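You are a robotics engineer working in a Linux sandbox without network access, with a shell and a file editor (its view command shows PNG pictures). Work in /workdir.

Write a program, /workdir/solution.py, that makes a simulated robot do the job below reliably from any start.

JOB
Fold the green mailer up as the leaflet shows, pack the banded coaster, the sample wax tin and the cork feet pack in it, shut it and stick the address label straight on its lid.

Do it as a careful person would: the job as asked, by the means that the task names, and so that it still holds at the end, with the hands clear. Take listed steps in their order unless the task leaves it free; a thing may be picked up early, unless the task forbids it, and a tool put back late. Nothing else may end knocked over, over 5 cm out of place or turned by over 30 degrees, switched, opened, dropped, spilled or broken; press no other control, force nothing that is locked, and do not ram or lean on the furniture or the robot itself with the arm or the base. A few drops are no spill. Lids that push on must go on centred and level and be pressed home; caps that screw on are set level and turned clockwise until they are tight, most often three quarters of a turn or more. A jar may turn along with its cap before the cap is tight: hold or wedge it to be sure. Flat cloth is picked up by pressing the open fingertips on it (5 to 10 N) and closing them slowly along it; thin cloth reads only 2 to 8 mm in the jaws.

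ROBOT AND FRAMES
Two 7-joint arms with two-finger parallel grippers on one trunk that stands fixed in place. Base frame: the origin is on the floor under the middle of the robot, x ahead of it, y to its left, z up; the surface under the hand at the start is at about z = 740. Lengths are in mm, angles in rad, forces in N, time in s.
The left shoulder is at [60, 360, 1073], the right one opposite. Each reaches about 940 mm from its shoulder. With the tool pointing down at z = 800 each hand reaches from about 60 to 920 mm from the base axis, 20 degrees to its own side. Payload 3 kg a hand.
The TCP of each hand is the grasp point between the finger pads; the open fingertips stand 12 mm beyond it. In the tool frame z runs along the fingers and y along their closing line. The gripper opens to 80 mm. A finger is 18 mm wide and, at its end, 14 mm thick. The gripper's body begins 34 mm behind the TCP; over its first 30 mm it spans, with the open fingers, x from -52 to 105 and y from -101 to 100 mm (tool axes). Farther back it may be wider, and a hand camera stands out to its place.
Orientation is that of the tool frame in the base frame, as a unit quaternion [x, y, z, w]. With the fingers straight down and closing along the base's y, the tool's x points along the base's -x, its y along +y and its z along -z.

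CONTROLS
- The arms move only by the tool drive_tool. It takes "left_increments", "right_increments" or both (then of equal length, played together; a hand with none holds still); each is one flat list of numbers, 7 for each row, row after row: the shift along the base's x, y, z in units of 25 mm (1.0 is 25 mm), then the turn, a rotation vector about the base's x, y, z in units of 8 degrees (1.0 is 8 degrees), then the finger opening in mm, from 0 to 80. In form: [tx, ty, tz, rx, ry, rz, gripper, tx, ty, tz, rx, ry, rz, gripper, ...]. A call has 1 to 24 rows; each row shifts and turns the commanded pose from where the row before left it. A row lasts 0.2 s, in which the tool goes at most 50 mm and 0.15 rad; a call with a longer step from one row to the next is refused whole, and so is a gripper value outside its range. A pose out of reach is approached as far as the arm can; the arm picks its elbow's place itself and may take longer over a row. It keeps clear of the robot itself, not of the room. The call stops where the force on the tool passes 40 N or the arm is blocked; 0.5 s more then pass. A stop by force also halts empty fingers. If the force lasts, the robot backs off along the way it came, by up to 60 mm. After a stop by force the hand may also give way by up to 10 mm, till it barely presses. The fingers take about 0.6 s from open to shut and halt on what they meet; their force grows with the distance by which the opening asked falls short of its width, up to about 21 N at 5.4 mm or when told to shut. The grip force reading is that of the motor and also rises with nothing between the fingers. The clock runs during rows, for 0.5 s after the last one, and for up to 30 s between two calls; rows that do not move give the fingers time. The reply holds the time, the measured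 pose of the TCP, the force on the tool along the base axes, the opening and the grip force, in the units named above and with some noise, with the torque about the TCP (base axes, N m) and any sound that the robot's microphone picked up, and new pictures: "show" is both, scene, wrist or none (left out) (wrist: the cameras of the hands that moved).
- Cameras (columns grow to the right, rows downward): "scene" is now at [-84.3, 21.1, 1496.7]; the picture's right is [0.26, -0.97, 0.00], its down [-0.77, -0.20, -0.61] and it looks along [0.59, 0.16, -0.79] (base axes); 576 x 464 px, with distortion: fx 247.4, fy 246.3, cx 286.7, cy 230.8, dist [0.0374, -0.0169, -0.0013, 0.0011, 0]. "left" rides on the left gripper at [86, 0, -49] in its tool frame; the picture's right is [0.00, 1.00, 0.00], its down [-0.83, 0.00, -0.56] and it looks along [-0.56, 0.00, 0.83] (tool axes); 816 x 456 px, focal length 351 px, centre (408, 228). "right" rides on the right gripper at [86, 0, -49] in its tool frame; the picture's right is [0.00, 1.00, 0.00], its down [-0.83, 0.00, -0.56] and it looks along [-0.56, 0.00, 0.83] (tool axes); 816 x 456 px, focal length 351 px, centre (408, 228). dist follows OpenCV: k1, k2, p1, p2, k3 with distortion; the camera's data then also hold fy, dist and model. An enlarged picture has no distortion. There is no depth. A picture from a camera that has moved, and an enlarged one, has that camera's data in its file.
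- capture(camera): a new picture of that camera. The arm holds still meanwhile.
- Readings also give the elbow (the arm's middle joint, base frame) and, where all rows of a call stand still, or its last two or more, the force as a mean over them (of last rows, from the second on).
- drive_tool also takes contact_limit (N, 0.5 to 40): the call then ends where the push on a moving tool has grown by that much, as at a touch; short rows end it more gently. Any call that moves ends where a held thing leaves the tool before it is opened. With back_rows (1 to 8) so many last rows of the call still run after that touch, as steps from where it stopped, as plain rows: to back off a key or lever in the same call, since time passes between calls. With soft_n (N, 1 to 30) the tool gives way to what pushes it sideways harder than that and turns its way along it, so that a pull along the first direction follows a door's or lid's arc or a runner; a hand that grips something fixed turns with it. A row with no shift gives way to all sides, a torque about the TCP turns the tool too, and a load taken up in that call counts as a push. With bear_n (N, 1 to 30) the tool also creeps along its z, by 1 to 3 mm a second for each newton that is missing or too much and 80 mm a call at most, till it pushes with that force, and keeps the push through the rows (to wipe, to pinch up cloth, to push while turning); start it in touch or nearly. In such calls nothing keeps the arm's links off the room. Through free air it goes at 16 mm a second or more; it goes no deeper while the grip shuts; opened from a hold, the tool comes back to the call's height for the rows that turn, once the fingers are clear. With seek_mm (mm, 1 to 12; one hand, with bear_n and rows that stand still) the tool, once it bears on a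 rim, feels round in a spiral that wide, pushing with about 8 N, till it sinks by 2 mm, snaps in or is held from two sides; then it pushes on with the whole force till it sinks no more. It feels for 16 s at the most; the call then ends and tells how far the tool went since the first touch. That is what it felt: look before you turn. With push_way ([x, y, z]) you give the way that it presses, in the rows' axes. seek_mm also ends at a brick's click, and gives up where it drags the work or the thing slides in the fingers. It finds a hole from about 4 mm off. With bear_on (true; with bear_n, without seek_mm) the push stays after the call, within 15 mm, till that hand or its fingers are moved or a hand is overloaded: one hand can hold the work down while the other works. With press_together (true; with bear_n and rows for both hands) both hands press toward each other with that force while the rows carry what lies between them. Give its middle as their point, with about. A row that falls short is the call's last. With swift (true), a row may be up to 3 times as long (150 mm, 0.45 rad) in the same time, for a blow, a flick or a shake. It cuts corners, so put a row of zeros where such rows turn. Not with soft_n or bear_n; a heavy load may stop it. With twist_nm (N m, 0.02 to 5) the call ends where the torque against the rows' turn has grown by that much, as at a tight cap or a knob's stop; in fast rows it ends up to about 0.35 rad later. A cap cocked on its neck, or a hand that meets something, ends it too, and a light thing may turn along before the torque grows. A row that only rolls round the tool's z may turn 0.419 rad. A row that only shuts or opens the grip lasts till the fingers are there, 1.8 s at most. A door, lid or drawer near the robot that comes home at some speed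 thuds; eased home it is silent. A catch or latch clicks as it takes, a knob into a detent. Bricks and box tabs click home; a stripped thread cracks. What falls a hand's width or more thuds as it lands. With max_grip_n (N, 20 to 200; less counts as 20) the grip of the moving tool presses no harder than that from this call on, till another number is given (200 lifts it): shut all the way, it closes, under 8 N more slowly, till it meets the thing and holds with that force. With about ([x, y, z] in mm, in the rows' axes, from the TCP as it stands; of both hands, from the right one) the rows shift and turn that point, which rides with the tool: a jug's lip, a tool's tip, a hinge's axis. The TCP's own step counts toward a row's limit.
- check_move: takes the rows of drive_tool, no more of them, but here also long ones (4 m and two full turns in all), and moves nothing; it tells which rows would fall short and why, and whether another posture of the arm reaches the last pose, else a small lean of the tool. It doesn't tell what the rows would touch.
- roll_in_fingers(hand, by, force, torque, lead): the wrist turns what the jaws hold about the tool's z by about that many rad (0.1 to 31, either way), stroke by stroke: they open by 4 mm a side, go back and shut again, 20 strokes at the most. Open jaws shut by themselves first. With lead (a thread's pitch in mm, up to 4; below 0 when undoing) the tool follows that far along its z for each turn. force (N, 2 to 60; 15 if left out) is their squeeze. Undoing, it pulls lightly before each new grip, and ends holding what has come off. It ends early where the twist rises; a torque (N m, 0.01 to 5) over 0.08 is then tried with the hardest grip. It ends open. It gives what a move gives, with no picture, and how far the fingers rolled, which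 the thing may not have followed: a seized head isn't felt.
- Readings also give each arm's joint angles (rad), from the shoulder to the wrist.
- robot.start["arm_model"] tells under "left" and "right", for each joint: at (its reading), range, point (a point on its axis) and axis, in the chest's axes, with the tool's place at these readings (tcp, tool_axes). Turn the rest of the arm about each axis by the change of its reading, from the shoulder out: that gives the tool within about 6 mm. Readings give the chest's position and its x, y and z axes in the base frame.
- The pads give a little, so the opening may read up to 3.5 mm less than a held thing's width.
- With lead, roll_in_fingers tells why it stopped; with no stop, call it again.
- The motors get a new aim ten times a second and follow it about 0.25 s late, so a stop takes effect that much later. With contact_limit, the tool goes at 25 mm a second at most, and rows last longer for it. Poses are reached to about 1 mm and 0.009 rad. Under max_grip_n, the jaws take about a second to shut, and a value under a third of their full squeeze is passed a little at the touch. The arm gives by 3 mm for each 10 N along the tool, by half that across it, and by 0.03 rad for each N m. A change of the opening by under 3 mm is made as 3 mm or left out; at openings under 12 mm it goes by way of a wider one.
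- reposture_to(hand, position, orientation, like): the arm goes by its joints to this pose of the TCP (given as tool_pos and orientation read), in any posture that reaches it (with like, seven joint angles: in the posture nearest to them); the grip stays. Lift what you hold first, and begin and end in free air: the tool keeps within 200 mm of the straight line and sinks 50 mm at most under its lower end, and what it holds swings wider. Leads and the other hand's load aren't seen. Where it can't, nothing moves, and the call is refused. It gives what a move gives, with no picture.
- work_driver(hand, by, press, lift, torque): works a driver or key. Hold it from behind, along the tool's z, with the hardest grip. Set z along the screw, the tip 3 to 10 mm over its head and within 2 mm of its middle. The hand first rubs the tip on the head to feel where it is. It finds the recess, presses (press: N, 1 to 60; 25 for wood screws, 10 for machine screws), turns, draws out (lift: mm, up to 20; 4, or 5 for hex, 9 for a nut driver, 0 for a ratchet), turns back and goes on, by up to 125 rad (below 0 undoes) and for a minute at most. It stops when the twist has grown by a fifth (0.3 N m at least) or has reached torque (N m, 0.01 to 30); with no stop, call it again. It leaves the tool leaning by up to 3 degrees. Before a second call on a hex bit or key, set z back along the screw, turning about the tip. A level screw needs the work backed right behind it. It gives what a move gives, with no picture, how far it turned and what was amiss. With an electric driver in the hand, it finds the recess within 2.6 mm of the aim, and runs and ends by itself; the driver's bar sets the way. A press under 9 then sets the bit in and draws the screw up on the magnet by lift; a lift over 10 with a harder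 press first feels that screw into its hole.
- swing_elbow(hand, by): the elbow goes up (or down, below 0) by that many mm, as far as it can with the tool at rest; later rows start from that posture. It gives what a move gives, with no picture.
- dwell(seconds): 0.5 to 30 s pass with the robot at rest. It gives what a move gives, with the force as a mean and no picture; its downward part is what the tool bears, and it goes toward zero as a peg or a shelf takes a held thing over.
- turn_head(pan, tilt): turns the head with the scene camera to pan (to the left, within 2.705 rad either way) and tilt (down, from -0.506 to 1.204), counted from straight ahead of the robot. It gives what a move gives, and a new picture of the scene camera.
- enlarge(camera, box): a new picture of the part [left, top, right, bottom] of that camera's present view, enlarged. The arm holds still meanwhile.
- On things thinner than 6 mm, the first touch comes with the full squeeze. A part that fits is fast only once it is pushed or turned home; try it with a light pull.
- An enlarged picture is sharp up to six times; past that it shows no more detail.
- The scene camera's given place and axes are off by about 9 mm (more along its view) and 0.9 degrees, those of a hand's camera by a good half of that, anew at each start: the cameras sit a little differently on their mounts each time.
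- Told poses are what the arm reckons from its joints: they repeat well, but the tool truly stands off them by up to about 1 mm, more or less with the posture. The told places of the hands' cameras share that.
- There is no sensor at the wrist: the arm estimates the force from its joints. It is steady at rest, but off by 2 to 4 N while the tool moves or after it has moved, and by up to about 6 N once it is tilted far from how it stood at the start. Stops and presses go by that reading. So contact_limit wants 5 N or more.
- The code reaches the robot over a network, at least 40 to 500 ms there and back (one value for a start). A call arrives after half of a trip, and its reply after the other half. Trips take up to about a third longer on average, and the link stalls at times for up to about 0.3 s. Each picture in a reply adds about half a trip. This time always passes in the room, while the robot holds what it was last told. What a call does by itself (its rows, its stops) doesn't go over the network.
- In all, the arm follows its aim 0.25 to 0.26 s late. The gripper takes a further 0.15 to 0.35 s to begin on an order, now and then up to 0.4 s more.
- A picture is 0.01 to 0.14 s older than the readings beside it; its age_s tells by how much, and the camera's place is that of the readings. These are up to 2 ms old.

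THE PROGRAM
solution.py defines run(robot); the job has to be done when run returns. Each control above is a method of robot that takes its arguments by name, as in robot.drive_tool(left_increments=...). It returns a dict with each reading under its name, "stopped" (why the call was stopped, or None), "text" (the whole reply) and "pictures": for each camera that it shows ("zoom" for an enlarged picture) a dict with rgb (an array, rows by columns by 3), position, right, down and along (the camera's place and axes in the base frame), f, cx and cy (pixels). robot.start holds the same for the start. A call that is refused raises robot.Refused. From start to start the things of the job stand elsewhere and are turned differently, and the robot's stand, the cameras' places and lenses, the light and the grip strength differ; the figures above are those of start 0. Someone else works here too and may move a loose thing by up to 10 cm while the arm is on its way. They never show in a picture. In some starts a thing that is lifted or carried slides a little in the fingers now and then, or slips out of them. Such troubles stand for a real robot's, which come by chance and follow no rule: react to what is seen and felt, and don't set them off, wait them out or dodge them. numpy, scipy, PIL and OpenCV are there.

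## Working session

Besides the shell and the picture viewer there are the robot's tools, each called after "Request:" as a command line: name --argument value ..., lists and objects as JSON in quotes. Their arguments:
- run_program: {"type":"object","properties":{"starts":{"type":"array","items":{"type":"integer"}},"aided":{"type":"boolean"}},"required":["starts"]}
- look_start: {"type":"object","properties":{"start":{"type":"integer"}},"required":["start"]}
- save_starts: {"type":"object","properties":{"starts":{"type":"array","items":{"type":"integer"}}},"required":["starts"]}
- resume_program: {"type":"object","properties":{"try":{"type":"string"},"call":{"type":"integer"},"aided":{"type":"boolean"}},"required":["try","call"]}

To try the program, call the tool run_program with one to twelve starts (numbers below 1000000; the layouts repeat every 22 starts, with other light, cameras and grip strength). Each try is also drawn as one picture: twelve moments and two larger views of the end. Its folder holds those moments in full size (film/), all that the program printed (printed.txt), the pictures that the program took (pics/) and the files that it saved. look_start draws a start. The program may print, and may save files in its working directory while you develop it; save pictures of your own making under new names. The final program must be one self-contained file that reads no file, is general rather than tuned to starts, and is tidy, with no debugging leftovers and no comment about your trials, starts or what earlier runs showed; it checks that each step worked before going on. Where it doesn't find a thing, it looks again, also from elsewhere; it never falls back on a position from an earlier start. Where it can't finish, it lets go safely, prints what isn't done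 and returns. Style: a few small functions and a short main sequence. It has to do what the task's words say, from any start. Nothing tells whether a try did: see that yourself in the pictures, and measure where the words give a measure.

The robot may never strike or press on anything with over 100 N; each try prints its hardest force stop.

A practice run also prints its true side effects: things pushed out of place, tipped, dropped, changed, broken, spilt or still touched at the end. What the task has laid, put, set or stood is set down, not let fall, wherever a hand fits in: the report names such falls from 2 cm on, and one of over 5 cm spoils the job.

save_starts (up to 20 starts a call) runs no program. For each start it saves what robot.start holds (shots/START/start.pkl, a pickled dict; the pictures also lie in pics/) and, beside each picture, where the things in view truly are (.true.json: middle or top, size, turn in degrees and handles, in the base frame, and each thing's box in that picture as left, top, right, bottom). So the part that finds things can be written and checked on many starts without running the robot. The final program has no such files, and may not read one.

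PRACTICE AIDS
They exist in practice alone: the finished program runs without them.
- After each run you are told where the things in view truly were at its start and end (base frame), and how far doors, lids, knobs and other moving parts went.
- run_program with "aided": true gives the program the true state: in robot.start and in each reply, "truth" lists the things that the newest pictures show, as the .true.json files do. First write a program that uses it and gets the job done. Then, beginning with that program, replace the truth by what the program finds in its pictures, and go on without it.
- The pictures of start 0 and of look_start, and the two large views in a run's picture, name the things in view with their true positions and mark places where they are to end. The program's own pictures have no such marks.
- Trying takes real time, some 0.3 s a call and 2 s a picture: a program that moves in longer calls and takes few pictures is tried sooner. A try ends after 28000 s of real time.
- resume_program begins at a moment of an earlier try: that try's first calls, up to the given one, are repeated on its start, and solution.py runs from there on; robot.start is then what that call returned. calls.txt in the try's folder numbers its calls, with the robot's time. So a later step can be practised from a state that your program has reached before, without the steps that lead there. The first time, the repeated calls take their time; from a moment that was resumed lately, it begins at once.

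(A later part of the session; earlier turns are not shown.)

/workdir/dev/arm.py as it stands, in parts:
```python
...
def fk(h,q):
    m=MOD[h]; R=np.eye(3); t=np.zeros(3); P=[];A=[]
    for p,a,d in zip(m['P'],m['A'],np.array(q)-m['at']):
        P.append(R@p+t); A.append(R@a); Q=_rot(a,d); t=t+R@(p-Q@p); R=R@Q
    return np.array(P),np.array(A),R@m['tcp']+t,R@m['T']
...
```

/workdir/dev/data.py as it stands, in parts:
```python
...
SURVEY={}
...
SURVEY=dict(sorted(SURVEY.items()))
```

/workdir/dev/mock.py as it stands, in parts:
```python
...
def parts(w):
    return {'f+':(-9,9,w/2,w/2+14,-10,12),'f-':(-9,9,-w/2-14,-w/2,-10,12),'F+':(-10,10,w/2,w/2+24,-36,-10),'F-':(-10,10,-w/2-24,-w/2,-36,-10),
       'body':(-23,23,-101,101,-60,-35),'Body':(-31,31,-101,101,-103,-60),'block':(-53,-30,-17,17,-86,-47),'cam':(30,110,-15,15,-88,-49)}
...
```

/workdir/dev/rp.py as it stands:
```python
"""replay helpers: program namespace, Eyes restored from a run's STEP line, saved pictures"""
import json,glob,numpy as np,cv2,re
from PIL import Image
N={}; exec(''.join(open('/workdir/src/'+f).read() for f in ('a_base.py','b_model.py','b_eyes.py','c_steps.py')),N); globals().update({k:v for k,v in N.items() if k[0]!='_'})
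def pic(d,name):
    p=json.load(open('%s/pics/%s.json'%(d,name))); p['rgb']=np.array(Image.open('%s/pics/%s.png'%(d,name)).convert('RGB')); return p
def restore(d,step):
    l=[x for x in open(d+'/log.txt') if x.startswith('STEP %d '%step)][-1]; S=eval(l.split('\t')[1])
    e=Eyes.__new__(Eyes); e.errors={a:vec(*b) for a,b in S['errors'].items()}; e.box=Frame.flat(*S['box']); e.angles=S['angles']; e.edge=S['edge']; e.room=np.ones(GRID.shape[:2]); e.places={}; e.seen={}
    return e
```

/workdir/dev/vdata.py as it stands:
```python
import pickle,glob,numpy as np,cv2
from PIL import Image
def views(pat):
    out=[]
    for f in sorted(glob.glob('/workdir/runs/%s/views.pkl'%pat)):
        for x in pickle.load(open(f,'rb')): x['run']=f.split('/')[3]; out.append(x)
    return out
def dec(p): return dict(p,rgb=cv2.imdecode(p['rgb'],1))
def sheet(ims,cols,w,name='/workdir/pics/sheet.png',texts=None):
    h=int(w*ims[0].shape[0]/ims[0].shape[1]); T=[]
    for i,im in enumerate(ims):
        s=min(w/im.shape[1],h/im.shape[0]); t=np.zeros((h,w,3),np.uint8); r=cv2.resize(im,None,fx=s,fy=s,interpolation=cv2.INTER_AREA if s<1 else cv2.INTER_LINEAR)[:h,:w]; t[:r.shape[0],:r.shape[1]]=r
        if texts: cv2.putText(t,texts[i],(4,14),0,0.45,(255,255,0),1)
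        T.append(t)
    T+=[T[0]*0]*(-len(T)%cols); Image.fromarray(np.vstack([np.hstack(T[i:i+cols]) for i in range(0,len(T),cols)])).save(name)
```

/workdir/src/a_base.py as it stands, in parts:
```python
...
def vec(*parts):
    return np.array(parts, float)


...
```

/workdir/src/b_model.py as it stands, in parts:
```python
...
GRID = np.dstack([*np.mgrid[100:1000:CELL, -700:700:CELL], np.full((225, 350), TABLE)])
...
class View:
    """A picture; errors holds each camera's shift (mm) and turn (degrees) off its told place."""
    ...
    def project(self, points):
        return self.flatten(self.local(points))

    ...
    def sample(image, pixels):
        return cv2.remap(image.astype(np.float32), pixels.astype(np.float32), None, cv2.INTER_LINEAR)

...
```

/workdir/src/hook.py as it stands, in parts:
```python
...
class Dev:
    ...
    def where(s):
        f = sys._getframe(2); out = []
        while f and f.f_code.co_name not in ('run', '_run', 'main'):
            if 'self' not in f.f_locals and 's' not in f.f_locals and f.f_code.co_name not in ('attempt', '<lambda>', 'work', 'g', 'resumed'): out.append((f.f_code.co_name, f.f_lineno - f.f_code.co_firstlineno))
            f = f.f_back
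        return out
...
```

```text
truly, at the start (base frame, mm): green mailer middle [521.0, -11.0, 741.0], turned -75.0 degrees; banded coaster middle [477.0, 285.0, 791.0], turned 0.0 degrees; green mailer inside top [524.0, -10.0, 743.0], turned -75.0 degrees; sample wax tin middle [613.0, 237.0, 748.0], turned -112.0 degrees; cork feet pack middle [812.0, 240.0, 748.0], turned 109.0 degrees; address label middle [443.0, -394.0, 815.0], turned -124.0 degrees; green mailer right inner wall middle [577.0, -214.0, 741.0], turned to 0.0 degrees (shut 90.0, open 0.0); green mailer right front ear middle [462.0, -161.0, 741.0], turned to -0.0 degrees (shut 90.0, open 0.0); green mailer right wall top middle [567.0, -179.0, 741.0], turned to 0.0 degrees (shut 90.0, open 0.0); coaster stand middle [477.0, 285.0, 748.0], turned -102.0 degrees; green mailer right outer wall middle [557.0, -143.0, 741.0], turned to 0.0 degrees (shut 90.0, open 0.0); label feeder middle [464.0, -408.0, 777.0], turned -124.0 degrees; green mailer left inner wall middle [464.0, 191.0, 741.0], turned to 0.0 degrees (shut 90.0, open 0.0); green mailer right back ear middle [648.0, -110.0, 741.0], turned to 0.0 degrees (shut 90.0, open 0.0); green mailer left wall top middle [474.0, 156.0, 741.0], turned to 0.0 degrees (shut 90.0, open 0.0); green mailer left back ear middle [579.0, 138.0, 741.0], turned to 0.0 degrees (shut 90.0, open 0.0)
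truly, at the end (base frame, mm): green mailer middle [521.0, -11.0, 741.0], turned -75.0 degrees; banded coaster middle [479.0, 285.0, 791.0], turned 97.0 degrees; green mailer inside top [524.0, -10.0, 743.0], turned -75.0 degrees; sample wax tin middle [614.0, 239.0, 748.0], turned -112.0 degrees; cork feet pack middle [812.0, 240.0, 748.0], turned 109.0 degrees; address label middle [546.0, -4.0, 866.0], turned -74.0 degrees; green mailer front wall middle [427.0, -37.0, 741.0], turned to 0.0 degrees (shut 90.0, open 0.0); green mailer back wall middle [615.0, 15.0, 741.0], turned to -0.0 degrees (shut 90.0, open 0.0); green mailer left outer wall middle [484.0, 121.0, 741.0], turned to 0.0 degrees (shut 90.0, open 0.0); green mailer right outer wall middle [557.0, -143.0, 741.0], turned to 0.0 degrees (shut 90.0, open 0.0); green mailer left front ear middle [393.0, 87.0, 741.0], turned to -0.0 degrees (shut 90.0, open 0.0); green mailer left back ear middle [579.0, 138.0, 741.0], turned to 0.0 degrees (shut 90.0, open 0.0); green mailer right front ear middle [462.0, -161.0, 741.0], turned to -0.0 degrees (shut 90.0, open 0.0); green mailer left wall top middle [474.0, 156.0, 741.0], turned to 0.0 degrees (shut 90.0, open 0.0); green mailer right back ear middle [648.0, -110.0, 741.0], turned to 0.0 degrees (shut 90.0, open 0.0); green mailer right wall top middle [567.0, -179.0, 741.0], turned to 0.0 degrees (shut 90.0, open 0.0)
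truly, parts that move: green mailer right inner wall turns from 90 (shut) to 0 (open) degrees: 0 at the start, 0 to 0 on the way, 0 at the end; green mailer right front ear turns from 90 (shut) to 0 (open) degrees: -0 at the start, -0 to -0 on the way, -0 at the end; green mailer right wall top turns from 90 (shut) to 0 (open) degrees: 0 at the start, 0 to 0 on the way, 0 at the end; green mailer right outer wall turns from 90 (shut) to 0 (open) degrees: 0 at the start, 0 to 0 on the way, 0 at the end; green mailer left inner wall turns from 90 (shut) to 0 (open) degrees: 0 at the start, 0 to 0 on the way, 0 at the end; green mailer right back ear turns from 90 (shut) to 0 (open) degrees: 0 at the start, 0 to 0 on the way, 0 at the end; green mailer left wall top turns from 90 (shut) to 0 (open) degrees: 0 at the start, 0 to 0 on the way, 0 at the end; green mailer left back ear turns from 90 (shut) to 0 (open) degrees: 0 at the start, 0 to 0 on the way, 0 at the end

start 75: the program ran to its end; ended at 197 s after 109 calls; force stops 0; side effects: pk label is still touched; picture: runs/131_start75/film.png
truly, at the start (base frame, mm): green mailer middle [404.0, 37.0, 741.0], turned -80.0 degrees; banded coaster middle [400.0, 398.0, 791.0], turned -90.0 degrees; green mailer inside top [408.0, 37.0, 743.0], turned -80.0 degrees; sample wax tin middle [706.0, 225.0, 748.0], turned 0.0 degrees; cork feet pack middle [718.0, 389.0, 748.0], turned 110.0 degrees; address label middle [516.0, -324.0, 815.0], turned -77.0 degrees; coaster stand middle [400.0, 398.0, 748.0], turned -97.0 degrees; green mailer left inner wall middle [367.0, 244.0, 741.0], turned to 0.0 degrees (shut 90.0, open 0.0); green mailer right lid wing middle [615.0, -45.0,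 741.0], turned to 0.0 degrees (shut 90.0, open 0.0); green mailer left wall top middle [374.0, 208.0, 741.0], turned to 0.0 degrees (shut 90.0, open 0.0); green mailer left back ear middle [476.0, 180.0, 741.0], turned to 0.0 degrees (shut 90.0, open 0.0); mailer leaflet middle [732.0, -348.0, 873.0], turned -90.0 degrees; green mailer right back ear middle [521.0, -74.0, 741.0], turned to 0.0 degrees (shut 90.0, open 0.0); green mailer left outer wall middle [380.0, 171.0, 741.0], turned to 0.0 degrees (shut 90.0, open 0.0); label feeder middle [541.0, -319.0, 777.0], turned -77.0 degrees; green mailer left lid wing middle [575.0, 186.0, 741.0], turned to 0.0 degrees (shut 90.0, open 0.0)
truly, at the end (base frame, mm): green mailer middle [404.0, 37.0, 741.0], turned -80.0 degrees; banded coaster middle [400.0, 399.0, 791.0], turned -147.0 degrees; green mailer inside top [408.0, 37.0, 743.0], turned -80.0 degrees; sample wax tin middle [706.0, 225.0, 748.0], turned 0.0 degrees; cork feet pack middle [719.0, 390.0, 748.0], turned 110.0 degrees; address label middle [430.0, 41.0, 866.0], turned -79.0 degrees; green mailer front wall middle [308.0, 20.0, 741.0], turned to 0.0 degrees (shut 90.0, open 0.0); green mailer back wall middle [500.0, 54.0, 741.0], turned to -0.0 degrees (shut 90.0, open 0.0); green mailer left outer wall middle [380.0, 171.0, 741.0], turned to 0.0 degrees (shut 90.0, open 0.0); green mailer right outer wall middle [427.0, -98.0, 741.0], turned to 0.0 degrees (shut 90.0, open 0.0); green mailer left front ear middle [287.0, 147.0, 741.0], turned to -0.0 degrees (shut 90.0, open 0.0); green mailer left back ear middle [476.0, 180.0, 741.0], turned to 0.0 degrees (shut 90.0, open 0.0); green mailer right front ear middle [331.0, -107.0, 741.0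], turned to -0.0 degrees (shut 90.0, open 0.0); green mailer left wall top middle [374.0, 208.0, 741.0], turned to 0.0 degrees (shut 90.0, open 0.0); green mailer right back ear middle [521.0, -74.0, 741.0], turned to 0.0 degrees (shut 90.0, open 0.0); green mailer right wall top middle [434.0, -135.0, 741.0], turned to 0.0 degrees (shut 90.0, open 0.0)
truly, parts that move: green mailer left inner wall turns from 90 (shut) to 0 (open) degrees: 0 at the start, 0 to 0 on the way, 0 at the end; green mailer right lid wing turns from 90 (shut) to 0 (open) degrees: 0 at the start, 0 to 0 on the way, 0 at the end; green mailer left wall top turns from 90 (shut) to 0 (open) degrees: 0 at the start, 0 to 0 on the way, 0 at the end; green mailer left back ear turns from 90 (shut) to 0 (open) degrees: 0 at the start, 0 to 0 on the way, 0 at the end; green mailer right back ear turns from 90 (shut) to 0 (open) degrees: 0 at the start, 0 to 0 on the way, 0 at the end; green mailer left outer wall turns from 90 (shut) to 0 (open) degrees: 0 at the start, 0 to 0 on the way, 0 at the end; green mailer left lid wing turns from 90 (shut) to 0 (open) degrees: 0 at the start, 0 to 0 on the way, 0 at the end; green mailer right inner wall turns from 90 (shut) to 0 (open) degrees: 0 at the start, 0 to 0 on the way, 0 at the end

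start 76: the program ran to its end; ended at 199 s after 126 calls; force stops 0; side effects: pk label is still touched; picture: runs/131_start76/film.png
truly, at the start (base frame, mm): green mailer middle [556.0, -48.0, 741.0], turned -72.0 degrees; banded coaster middle [490.0, 275.0, 791.0], turned -90.0 degrees; green mailer inside top [560.0, -47.0, 743.0], turned -72.0 degrees; sample wax tin middle [720.0, 340.0, 748.0], turned 175.0 degrees; cork feet pack middle [725.0, 265.0, 748.0], turned -153.0 degrees; address label middle [527.0, -386.0, 815.0], turned -78.0 degrees; coaster stand middle [490.0, 275.0, 748.0], turned -84.0 degrees; green mailer left inner wall middle [492.0, 152.0, 741.0], turned to 0.0 degrees (shut 90.0, open 0.0); green mailer left wall top middle [503.0, 117.0, 741.0], turned to 0.0 degrees (shut 90.0, open 0.0); green mailer left back ear middle [609.0, 104.0, 741.0], turned to 0.0 degrees (shut 90.0, open 0.0); label feeder middle [552.0, -380.0, 777.0], turned -78.0 degrees; green mailer left outer wall middle [515.0, 82.0, 741.0], turned to 0.0 degrees (shut 90.0, open 0.0); green mailer right inner wall middle [620.0, -248.0, 741.0], turned to 0.0 degrees (shut 90.0, open 0.0); green mailer right wall top middle [609.0, -214.0, 741.0], turned to 0.0 degrees (shut 90.0, open 0.0); green mailer right outer wall middle [598.0, -179.0, 741.0], turned to 0.0 degrees (shut 90.0, open 0.0); green mailer left lid wing middle [706.0, 123.0, 741.0], turned to 0.0 degrees (shut 90.0, open 0.0)
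truly, at the end (base frame, mm): green mailer middle [556.0, -48.0, 741.0], turned -72.0 degrees; banded coaster middle [490.0, 276.0, 791.0], turned -65.0 degrees; green mailer inside top [560.0, -47.0, 743.0], turned -72.0 degrees; sample wax tin middle [548.0, -55.0, 751.0], turned -101.0 degrees; cork feet pack middle [724.0, 265.0, 748.0], turned -153.0 degrees; address label middle [578.0, -41.0, 870.0], turned -72.0 degrees; green mailer front wall middle [464.0, -78.0, 742.0], turned to 0.0 degrees (shut 90.0, open 0.0); green mailer back wall middle [649.0, -18.0, 741.0], turned to 0.0 degrees (shut 90.0, open 0.0); green mailer left outer wall middle [515.0, 82.0, 742.0], turned to 0.0 degrees (shut 90.0, open 0.0); green mailer right outer wall middle [598.0, -179.0, 742.0], turned to 0.0 degrees (shut 90.0, open 0.0); green mailer left front ear middle [425.0, 45.0, 742.0], turned to -0.0 degrees (shut 90.0, open 0.0); green mailer left back ear middle [609.0, 104.0, 742.0], turned to 0.0 degrees (shut 90.0, open 0.0); green mailer right front ear middle [504.0, -200.0, 742.0], turned to 0.0 degrees (shut 90.0, open 0.0); green mailer left wall top middle [503.0, 117.0, 742.0], turned to -0.0 degrees (shut 90.0, open 0.0); green mailer right back ear middle [687.0, -141.0, 742.0], turned to 0.0 degrees (shut 90.0, open 0.0); green mailer right wall top middle [609.0, -214.0, 742.0], turned to -0.0 degrees (shut 90.0, open 0.0)
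truly, parts that move: green mailer left inner wall turns from 90 (shut) to 0 (open) degrees: 0 at the start, 0 to 0 on the way, -0 at the end; green mailer left wall top turns from 90 (shut) to 0 (open) degrees: 0 at the start, 0 to 0 on the way, -0 at the end; green mailer left back ear turns from 90 (shut) to 0 (open) degrees: 0 at the start, 0 to 0 on the way, 0 at the end; green mailer left outer wall turns from 90 (shut) to 0 (open) degrees: 0 at the start, 0 to 0 on the way, 0 at the end; green mailer right inner wall turns from 90 (shut) to 0 (open) degrees: 0 at the start, 0 to 0 on the way, -0 at the end; green mailer right wall top turns from 90 (shut) to 0 (open) degrees: 0 at the start, 0 to 0 on the way, -0 at the end; green mailer right outer wall turns from 90 (shut) to 0 (open) degrees: 0 at the start, 0 to 0 on the way, 0 at the end; green mailer left lid wing turns from 90 (shut) to 0 (open) degrees: 0 at the start, 0 to 0 on the way, 0 at the end

start 77: the program ran to its end; ended at 181 s after 108 calls; force stops 0; side effects: pk label is still touched; picture: runs/131_start77/film.png
truly, at the start (base frame, mm): green mailer middle [512.0, -67.0, 741.0], turned -75.0 degrees; banded coaster middle [560.0, 291.0, 791.0], turned -90.0 degrees; green mailer inside top [516.0, -66.0, 743.0], turned -75.0 degrees; sample wax tin middle [700.0, 229.0, 748.0], turned 117.0 degrees; cork feet pack middle [837.0, 168.0, 748.0], turned -4.0 degrees; address label middle [531.0, -405.0, 815.0], turned -114.0 degrees; coaster stand middle [560.0, 291.0, 748.0], turned -66.0 degrees; green mailer left inner wall middle [458.0, 136.0, 741.0], turned to 0.0 degrees (shut 90.0, open 0.0); green mailer right wall top middle [557.0, -235.0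, 741.0], turned to 0.0 degrees (shut 90.0, open 0.0); green mailer right inner wall middle [567.0, -270.0, 741.0], turned to 0.0 degrees (shut 90.0, open 0.0); green mailer right outer wall middle [548.0, -199.0, 741.0], turned to 0.0 degrees (shut 90.0, open 0.0); green mailer left wall top middle [467.0, 101.0, 741.0], turned to 0.0 degrees (shut 90.0, open 0.0); green mailer left back ear middle [572.0, 83.0, 741.0], turned to 0.0 degrees (shut 90.0, open 0.0); green mailer right front ear middle [452.0, -216.0, 741.0], turned to -0.0 degrees (shut 90.0, open 0.0); label feeder middle [555.0, -416.0, 777.0], turned -114.0 degrees; green mailer left outer wall middle [477.0, 66.0, 741.0], turned to 0.0 degrees (shut 90.0, open 0.0)
truly, at the end (base frame, mm): green mailer middle [512.0, -67.0, 741.0], turned -75.0 degrees; banded coaster middle [559.0, 292.0, 791.0], turned -23.0 degrees; green mailer inside top [516.0, -66.0, 743.0], turned -75.0 degrees; sample wax tin middle [700.0, 230.0, 748.0], turned 117.0 degrees; cork feet pack middle [837.0, 169.0, 748.0], turned -4.0 degrees; address label middle [536.0, -59.0, 867.0], turned -74.0 degrees; green mailer front wall middle [418.0, -92.0, 741.0], turned to 0.0 degrees (shut 90.0, open 0.0); green mailer back wall middle [606.0, -41.0, 741.0], turned to -0.0 degrees (shut 90.0, open 0.0); green mailer left outer wall middle [477.0, 66.0, 741.0], turned to 0.0 degrees (shut 90.0, open 0.0); green mailer right outer wall middle [548.0, -199.0, 741.0], turned to 0.0 degrees (shut 90.0, open 0.0); green mailer left front ear middle [386.0, 33.0, 741.0], turned to -0.0 degrees (shut 90.0, open 0.0); green mailer left back ear middle [572.0, 83.0, 741.0], turned to 0.0 degrees (shut 90.0, open 0.0); green mailer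 right front ear middle [452.0, -216.0, 741.0], turned to -0.0 degrees (shut 90.0, open 0.0); green mailer left wall top middle [467.0, 101.0, 741.0], turned to 0.0 degrees (shut 90.0, open 0.0); green mailer right back ear middle [638.0, -166.0, 741.0], turned to 0.0 degrees (shut 90.0, open 0.0); green mailer right wall top middle [557.0, -235.0, 741.0], turned to 0.0 degrees (shut 90.0, open 0.0)
truly, parts that move: green mailer left inner wall turns from 90 (shut) to 0 (open) degrees: 0 at the start, 0 to 0 on the way, 0 at the end; green mailer right wall top turns from 90 (shut) to 0 (open) degrees: 0 at the start, 0 to 0 on the way, 0 at the end; green mailer right inner wall turns from 90 (shut) to 0 (open) degrees: 0 at the start, 0 to 0 on the way, 0 at the end; green mailer right outer wall turns from 90 (shut) to 0 (open) degrees: 0 at the start, 0 to 0 on the way, 0 at the end; green mailer left wall top turns from 90 (shut) to 0 (open) degrees: 0 at the start, 0 to 0 on the way, 0 at the end; green mailer left back ear turns from 90 (shut) to 0 (open) degrees: 0 at the start, 0 to 0 on the way, 0 at the end; green mailer right front ear turns from 90 (shut) to 0 (open) degrees: -0 at the start, -0 to -0 on the way, -0 at the end; green mailer left outer wall turns from 90 (shut) to 0 (open) degrees: 0 at the start, 0 to 0 on the way, 0 at the end
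```

```bash
cd /workdir; for s in 67 74 76; do echo == $s; grep -E "HAND|SNAG|NOTE|find|refine" runs/131_start$s/log.txt | cut -f1 | cut -c1-250; done; grep -h "HAND" runs/131_start{66,68,69,70,71,72,73,75,77}/log.txt | grep -E "addr|band" | grep carried
```

```text
== 67
@31 pick find coaster [322.1 317. ] -80 err [ 0.1 -1. ] 0.0
@34 pick refine 
SNAG 37 coaster the coaster is not where it was {'name': 'banded coaster', 'centre': [322.0, 318.0, 791.0], 'size': [95.0, 95.0, 12.0], 'yaw': -90.0, 'tilt': 90, 'foot_top_z': [744.0, 839.0], 't': 38}
@41 pick find coaster [322.7 317. ] -80 err [ 0.7 -1. ] 0.0
@44 pick refine 
SNAG 47 coaster the coaster is not where it was {'name': 'banded coaster', 'centre': [322.0, 318.0, 791.0], 'size': [95.0, 95.0, 12.0], 'yaw': -90.0, 'tilt': 90, 'foot_top_z': [744.0, 839.0], 't': 48}
@51 pick find coaster [322.4 316.8] -80 err [ 0.4 -1.2] 0.0
@54 pick refine 
SNAG 57 coaster the coaster is not where it was {'name': 'banded coaster', 'centre': [322.0, 318.0, 791.0], 'size': [95.0, 95.0, 12.0], 'yaw': -90.0, 'tilt': 90, 'foot_top_z': [744.0, 839.0], 't': 58}
@57 pick find tin [342.7 425.2] -90 err [1.7 0.2] -5.0
@61 pick refine tin [341.2 423.2] -90 err [ 0.2 -1.8] -5.0
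#63 NOTE pick:11 ['stopped in row 5 (left hand): the force on the tool passed its limit at 60 N (the readings are from after the stop); the commanded pose is now the measured one']
SNAG 67 tin a move was stopped: stopped in row 5 (left hand): the force on the tool passed its limit at 60 N (the readings are from after the stop); the commanded pose is now the measured one {'name': 'sample wax tin', 'centre': [341.0, 425.0, 748.0]
@71 pick find tin [342.7 425.2] -90 err [1.7 0.2] -5.0
@74 pick refine tin [341.2 423. ] -90 err [ 0.2 -2. ] -5.0
#76 NOTE pick:11 ['stopped in row 5 (left hand): the force on the tool passed its limit at 46 N (the readings are from after the stop); the commanded pose is now the measured one']
SNAG 80 tin a move was stopped: stopped in row 5 (left hand): the force on the tool passed its limit at 46 N (the readings are from after the stop); the commanded pose is now the measured one {'name': 'sample wax tin', 'centre': [341.0, 425.0, 748.0]
@84 pick find tin [342.7 425.2] -90 err [1.7 0.2] -5.0
@87 pick refine tin [341.2 423. ] -90 err [ 0.2 -2. ] -5.0
#89 NOTE pick:11 ['stopped in row 5 (left hand): the force on the tool passed its limit at 54 N (the readings are from after the stop); the commanded pose is now the measured one']
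SNAG 93 tin a move was stopped: stopped in row 5 (left hand): the force on the tool passed its limit at 54 N (the readings are from after the stop); the commanded pose is now the measured one {'name': 'sample wax tin', 'centre': [341.0, 425.0, 748.0]
@93 pick find cork [503.8 431.7] -144 err [ 0.8 -0.3] 0.0
@103 pick refine cork [503.8 431.1] -144 err [ 0.8 -0.9] -0.5
HAND cork f lifted [ 1.  -0.2  8.5] yaw 1 tilt 0 w 34.8
HAND cork f carried [ 0.5 -0.8  8.1] yaw 0 tilt 0 w 34.8
@121 take_label find label [ 426.3 -324.4] -77 err [0.3 0.6] -0.5
HAND addres lifted [-23.7   8.   54.1] yaw 25 tilt 49 w 0.4
HAND addres carried [-24.6   6.6  54.5] yaw 20 tilt 60 w 0.4
== 74
@31 pick find coaster [475.5 285.5] -100
@34 pick refine coaster [477.8 285.1] -101 err [0.8 0.1] 0.5
HAND banded lifted [ 1.2  0.5 39.7] yaw -20 tilt 90 w 11.5
HAND banded carried [ 0.1  0.7 39.6] yaw -32 tilt 90 w 11.5
#48 NOTE let_go:4 ["stopped in row 8 (left hand): the force on the tool changed by as much as was asked; the commanded pose now lies on the row's line, as far along as the tool got"]
@54 pick find tin [613.8 238.2] -90 err [0.8 1.2] 22.0
@57 pick refine tin [612.3 238.2] -90 err [-0.7  1.2] 22.0
HAND sample lifted [-1.  -0.   8.2] yaw -21 tilt 0 w 42.6
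HAND sample carried [-1.6  0.6  8.5] yaw -21 tilt 0 w 42.6
@75 pick find cork [813.8 240.2] -161 err [1.8 0.2] 0.0
#78 NOTE pick:7 ['stopped in row 5 (left hand): the force on the tool passed its limit at 40 N (the readings are from after the stop); the commanded pose is now the measured one']
SNAG 82 cork a move was stopped: stopped in row 5 (left hand): the force on the tool passed its limit at 40 N (the readings are from after the stop); the commanded pose is now the measured one {'name': 'cork feet pack', 'centre': [812.0, 240.0, 748.0
@86 pick find cork [814.1 240.4] -161 err [2.1 0.4] 0.0
#89 NOTE pick:7 ['stopped in row 6 (left hand): the force on the tool passed its limit at 65 N (the readings are from after the stop); the commanded pose is now the measured one']
SNAG 93 cork a move was stopped: stopped in row 6 (left hand): the force on the tool passed its limit at 65 N (the readings are from after the stop); the commanded pose is now the measured one {'name': 'cork feet pack', 'centre': [812.0, 240.0, 748.0
@97 pick find cork [814.1 240.4] -161 err [2.1 0.4] -0.5
#100 NOTE pick:7 ['stopped in row 5 (left hand): the force on the tool passed its limit at 40 N (the readings are from after the stop); the commanded pose is now the measured one']
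SNAG 104 cork a move was stopped: stopped in row 5 (left hand): the force on the tool passed its limit at 40 N (the readings are from after the stop); the commanded pose is now the measured one {'name': 'cork feet pack', 'centre': [812.0, 240.0, 748.
@104 take_label find label [ 442.6 -392.7] -124 err [-0.4  1.3] -0.5
HAND addres lifted [-24.3   8.4  55. ] yaw 26 tilt 50 w 0.3
HAND addres carried [-24.9   6.1  55.9] yaw 20 tilt 60 w 0.3
== 76
@32 pick find coaster [490. 274.] -86
@35 pick refine coaster [490.7 275.8] -84 err [0.7 0.8] 0.0
HAND banded lifted [ 0.7  0.3 39.9] yaw -23 tilt 90 w 11.7
HAND banded carried [ 0.6 -0.4 39.7] yaw -13 tilt 90 w 11.7
#49 NOTE let_go:4 ["stopped in row 7 (left hand): the force on the tool changed by as much as was asked; the commanded pose now lies on the row's line, as far along as the tool got"]
@55 pick find tin [720.  341.2] -120 err [0.  1.2] -25.0
@58 pick refine tin [719.1 341.7] -120 err [-0.9  1.7] -25.0
HAND sample lifted [-1.1  0.2  8.9] yaw 25 tilt 0 w 42.8
#66 NOTE  ['heard: thud', 'stopped (left hand): the held thing left the tool; the commanded pose is now the measured one']
SNAG 68 tin a move was stopped: stopped (left hand): the held thing left the tool; the commanded pose is now the measured one {'name': 'sample wax tin', 'centre': [548.0, -56.0, 751.0], 'size': [44.0, 44.0, 16.0], 'yaw': -101.0, 'tilt': 0, 'foot_top_
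@70 pick find tin [551.7 -54.8] -90 err [3.7 1.2] 11.0
@74 pick refine tin [549.4 -54.8] -90 err [1.4 1.2] 11.0
HAND sample lifted [0.4 0.4 5.3] yaw -11 tilt 0 w 42.7
HAND sample carried [ 0.8 -0.1  5.4] yaw -11 tilt 0 w 42.7
@92 pick find cork [725.6 265.3] -63 err [0.6 0.3] 0.0
@95 pick refine cork [724.1 264.9] -63 err [-0.9 -0.1] 0.0
HAND cork f lifted [ 0.1 -0.1  8.3] yaw 0 tilt 0 w 34.7
HAND cork f carried [-0.1  0.1  8.7] yaw 0 tilt 0 w 34.7
@113 take_label find label [ 528.8 -386. ] -77 err [ 1.8 -0. ] 0.5
HAND addres lifted [-22.7   8.8  49.7] yaw 25 tilt 50 w 0.3
HAND addres carried [-21.9   5.8  50.3] yaw 20 tilt 60 w 0.3
HAND addres carried [-23.8   6.4  54.2] yaw 19 tilt 61 w 0.2
HAND banded carried [-0.1 -0.2 39.2] yaw -24 tilt 90 w 11.5
HAND addres carried [-25.3   5.5  55.3] yaw 21 tilt 59 w 0.3
HAND banded carried [-1.1  0.2 39.1] yaw -11 tilt 90 w 11.6
HAND addres carried [-25.7   5.8  56.5] yaw 20 tilt 59 w 0.3
HAND banded carried [ 2.1 -0.3 39.2] yaw 31 tilt 90 w 11.7
HAND addres carried [-25.5   6.   55.3] yaw 21 tilt 60 w 0.4
HAND banded carried [ 1.  -0.6 38.9] yaw 20 tilt 90 w 11.5
HAND addres carried [-25.1   6.3  53.3] yaw 21 tilt 61 w 0.4
HAND banded carried [ 2.5  1.1 40.5] yaw -41 tilt 90 w 11.7
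HAND addres carried [-25.1   4.2  55.5] yaw 20 tilt 59 w 0.3
HAND banded carried [ 2.7  0.7 38.7] yaw 34 tilt 90 w 11.7
HAND addres carried [-22.8   6.1  55.8] yaw 20 tilt 59 w 0.2
HAND banded carried [-0.9  0.7 38.7] yaw -27 tilt 90 w 11.5
HAND addres carried [-25.5   4.5  55.8] yaw 21 tilt 60 w 0.3
HAND banded carried [ 2.3 -0.3 38.4] yaw -37 tilt 90 w 11.5
HAND addres carried [-25.6   5.7  55.2] yaw 21 tilt 59 w 0.4
```

```bash
cd /workdir/dev; python3 - <<'E'
from vdata import *
ims=[];tx=[]
for x in views('131_start67'):
    if x['call']==34: ims.append(dec(x['pics'][0][1])['rgb']); tx.append('67 refine')
for x in views('131_start74'):
    if x['call']==34: ims.append(dec(x['pics'][0][1])['rgb']); tx.append('74 refine')
import glob
ims.append(np.array(Image.open('/workdir/runs/131_start74/z02.png'))); tx.append('74')
f=sorted(glob.glob('/workdir/runs/131_start74/pics/*_scene.png')); print([x[-13:] for x in f])
ims.append(np.array(Image.open(f[-4]).convert('RGB'))); tx.append(f[-4][-13:])
sheet(ims,2,640,texts=tx)
E
```

```text
['000_scene.png', '007_scene.png', '061_scene.png', '098_scene.png', '100_scene.png', '111_scene.png', '113_scene.png', '123_scene.png', '125_scene.png']
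```

View /workdir/pics/sheet.png

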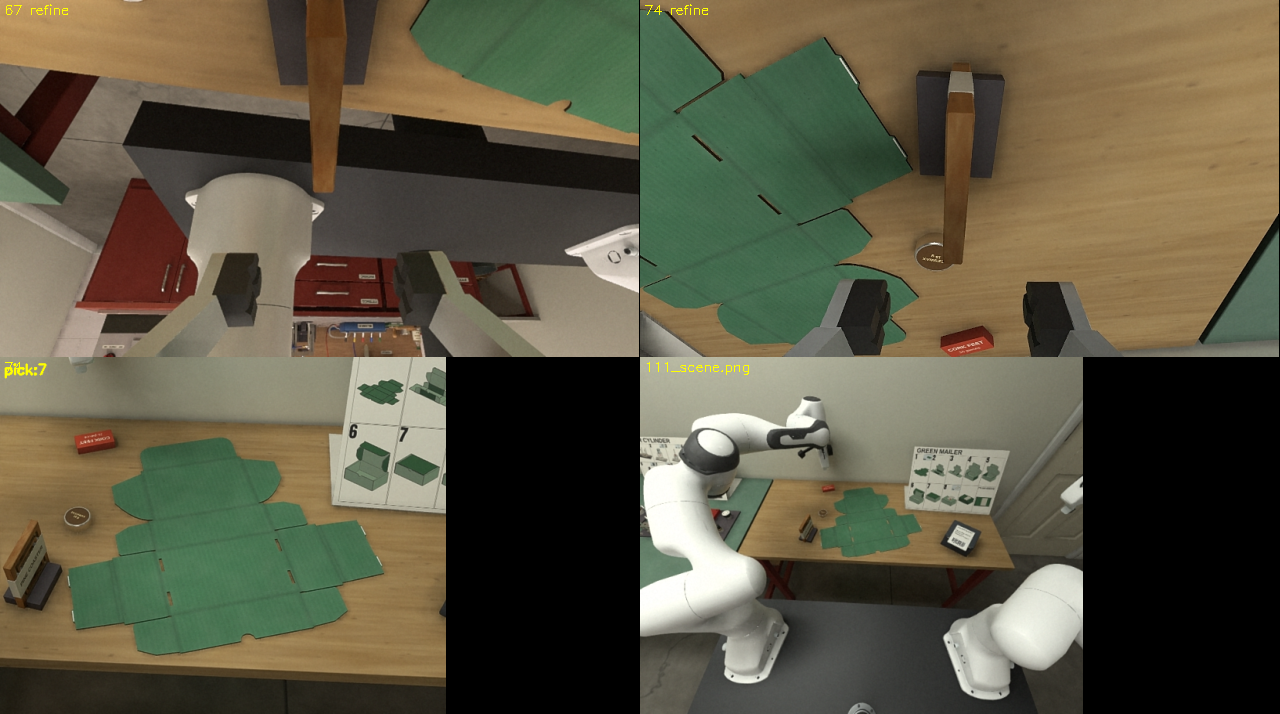

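```bash
cd /workdir/dev; cat > q2.py <<'E'
from rp import *
import sys; from arm import fk
import mock
for l in open('/workdir/runs/131_start74/log.txt'):
    if l.startswith(('#78 pick','#89 pick','#100 pick')):
        q=eval(l.split('\t')[1].strip().split('] [')[0]+']'); P,A,t,T=fk('left',np.array(q))
        c=np.array([t+T@[x,y,z] for b in mock.parts(54).values() for x in b[:2] for y in b[2:4] for z in b[4:]]); print(t.round(),T[:,2].round(2),T[:,1].round(2),'max x',c[c[:,0].argmax()].round())
from vdata import views,dec
for k in range(12):
    d='/workdir/runs/131_start%d'%(66+k); V=views('131_start%d'%(66+k)); x=[v for v in V if v['fn']=='find'][0]; err={a:vec(*b) for a,b in x['before']['errors'].items()}
    v=View(dec(x['pics'][0][1]),'scene',err); w=v.sample(v.wood,v.project(GRID))>0.5
    cols=(GRID[0,:,1]>200)&(GRID[0,:,1]<450); w=cv2.morphologyEx(np.uint8(w),cv2.MORPH_OPEN,np.ones((5,5)))>0
    X=np.where(w,GRID[...,0],np.nan)[:,cols]; print(k,'front',np.nanmedian(np.nanmin(X,0)),'back',np.nanmedian(np.nanmax(X,0)),'leaf',mock.SURVEY[k]['things']['mailer leaflet']['centre'][0], 'cork',mock.SURVEY[k]['things']['cork feet pack']['centre'][0])
E
python3 q2.py 2>&1 | grep -v Warn
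```

```text
[800. 243. 941.] [-0. -0. -1.] [ 0.94  0.33 -0.  ] max x [ 906.  247. 1043.]
[802. 240. 918.] [ 0.02  0.   -1.  ] [0.94 0.34 0.02] max x [906. 245. 981.]
[801. 242. 934.] [ 0.01 -0.   -1.  ] [0.95 0.33 0.01] max x [906. 245. 995.]
0 front 236.0 back 792.0 leaf 672.0 cork 426.0
1 front 240.0 back 792.0 leaf 650.0 cork 503.0
2 front 332.0 back 892.0 leaf 722.0 cork 572.0
3 front 336.0 back 892.0 leaf 782.0 cork 631.0
4 front 240.0 back 792.0 leaf 673.0 cork 515.0
5 front 332.0 back 888.0 leaf 782.0 cork 635.0
6 front 240.0 back 792.0 leaf 665.0 cork 729.0
7 front 336.0 back 892.0 leaf 763.0 cork 472.0
8 front 322.0 back 892.0 leaf 757.0 cork 812.0
9 front 284.0 back 840.0 leaf 732.0 cork 719.0
10 front 380.0 back 940.0 leaf 832.0 cork 725.0
11 front 380.0 back 940.0 leaf 829.0 cork 837.0
```

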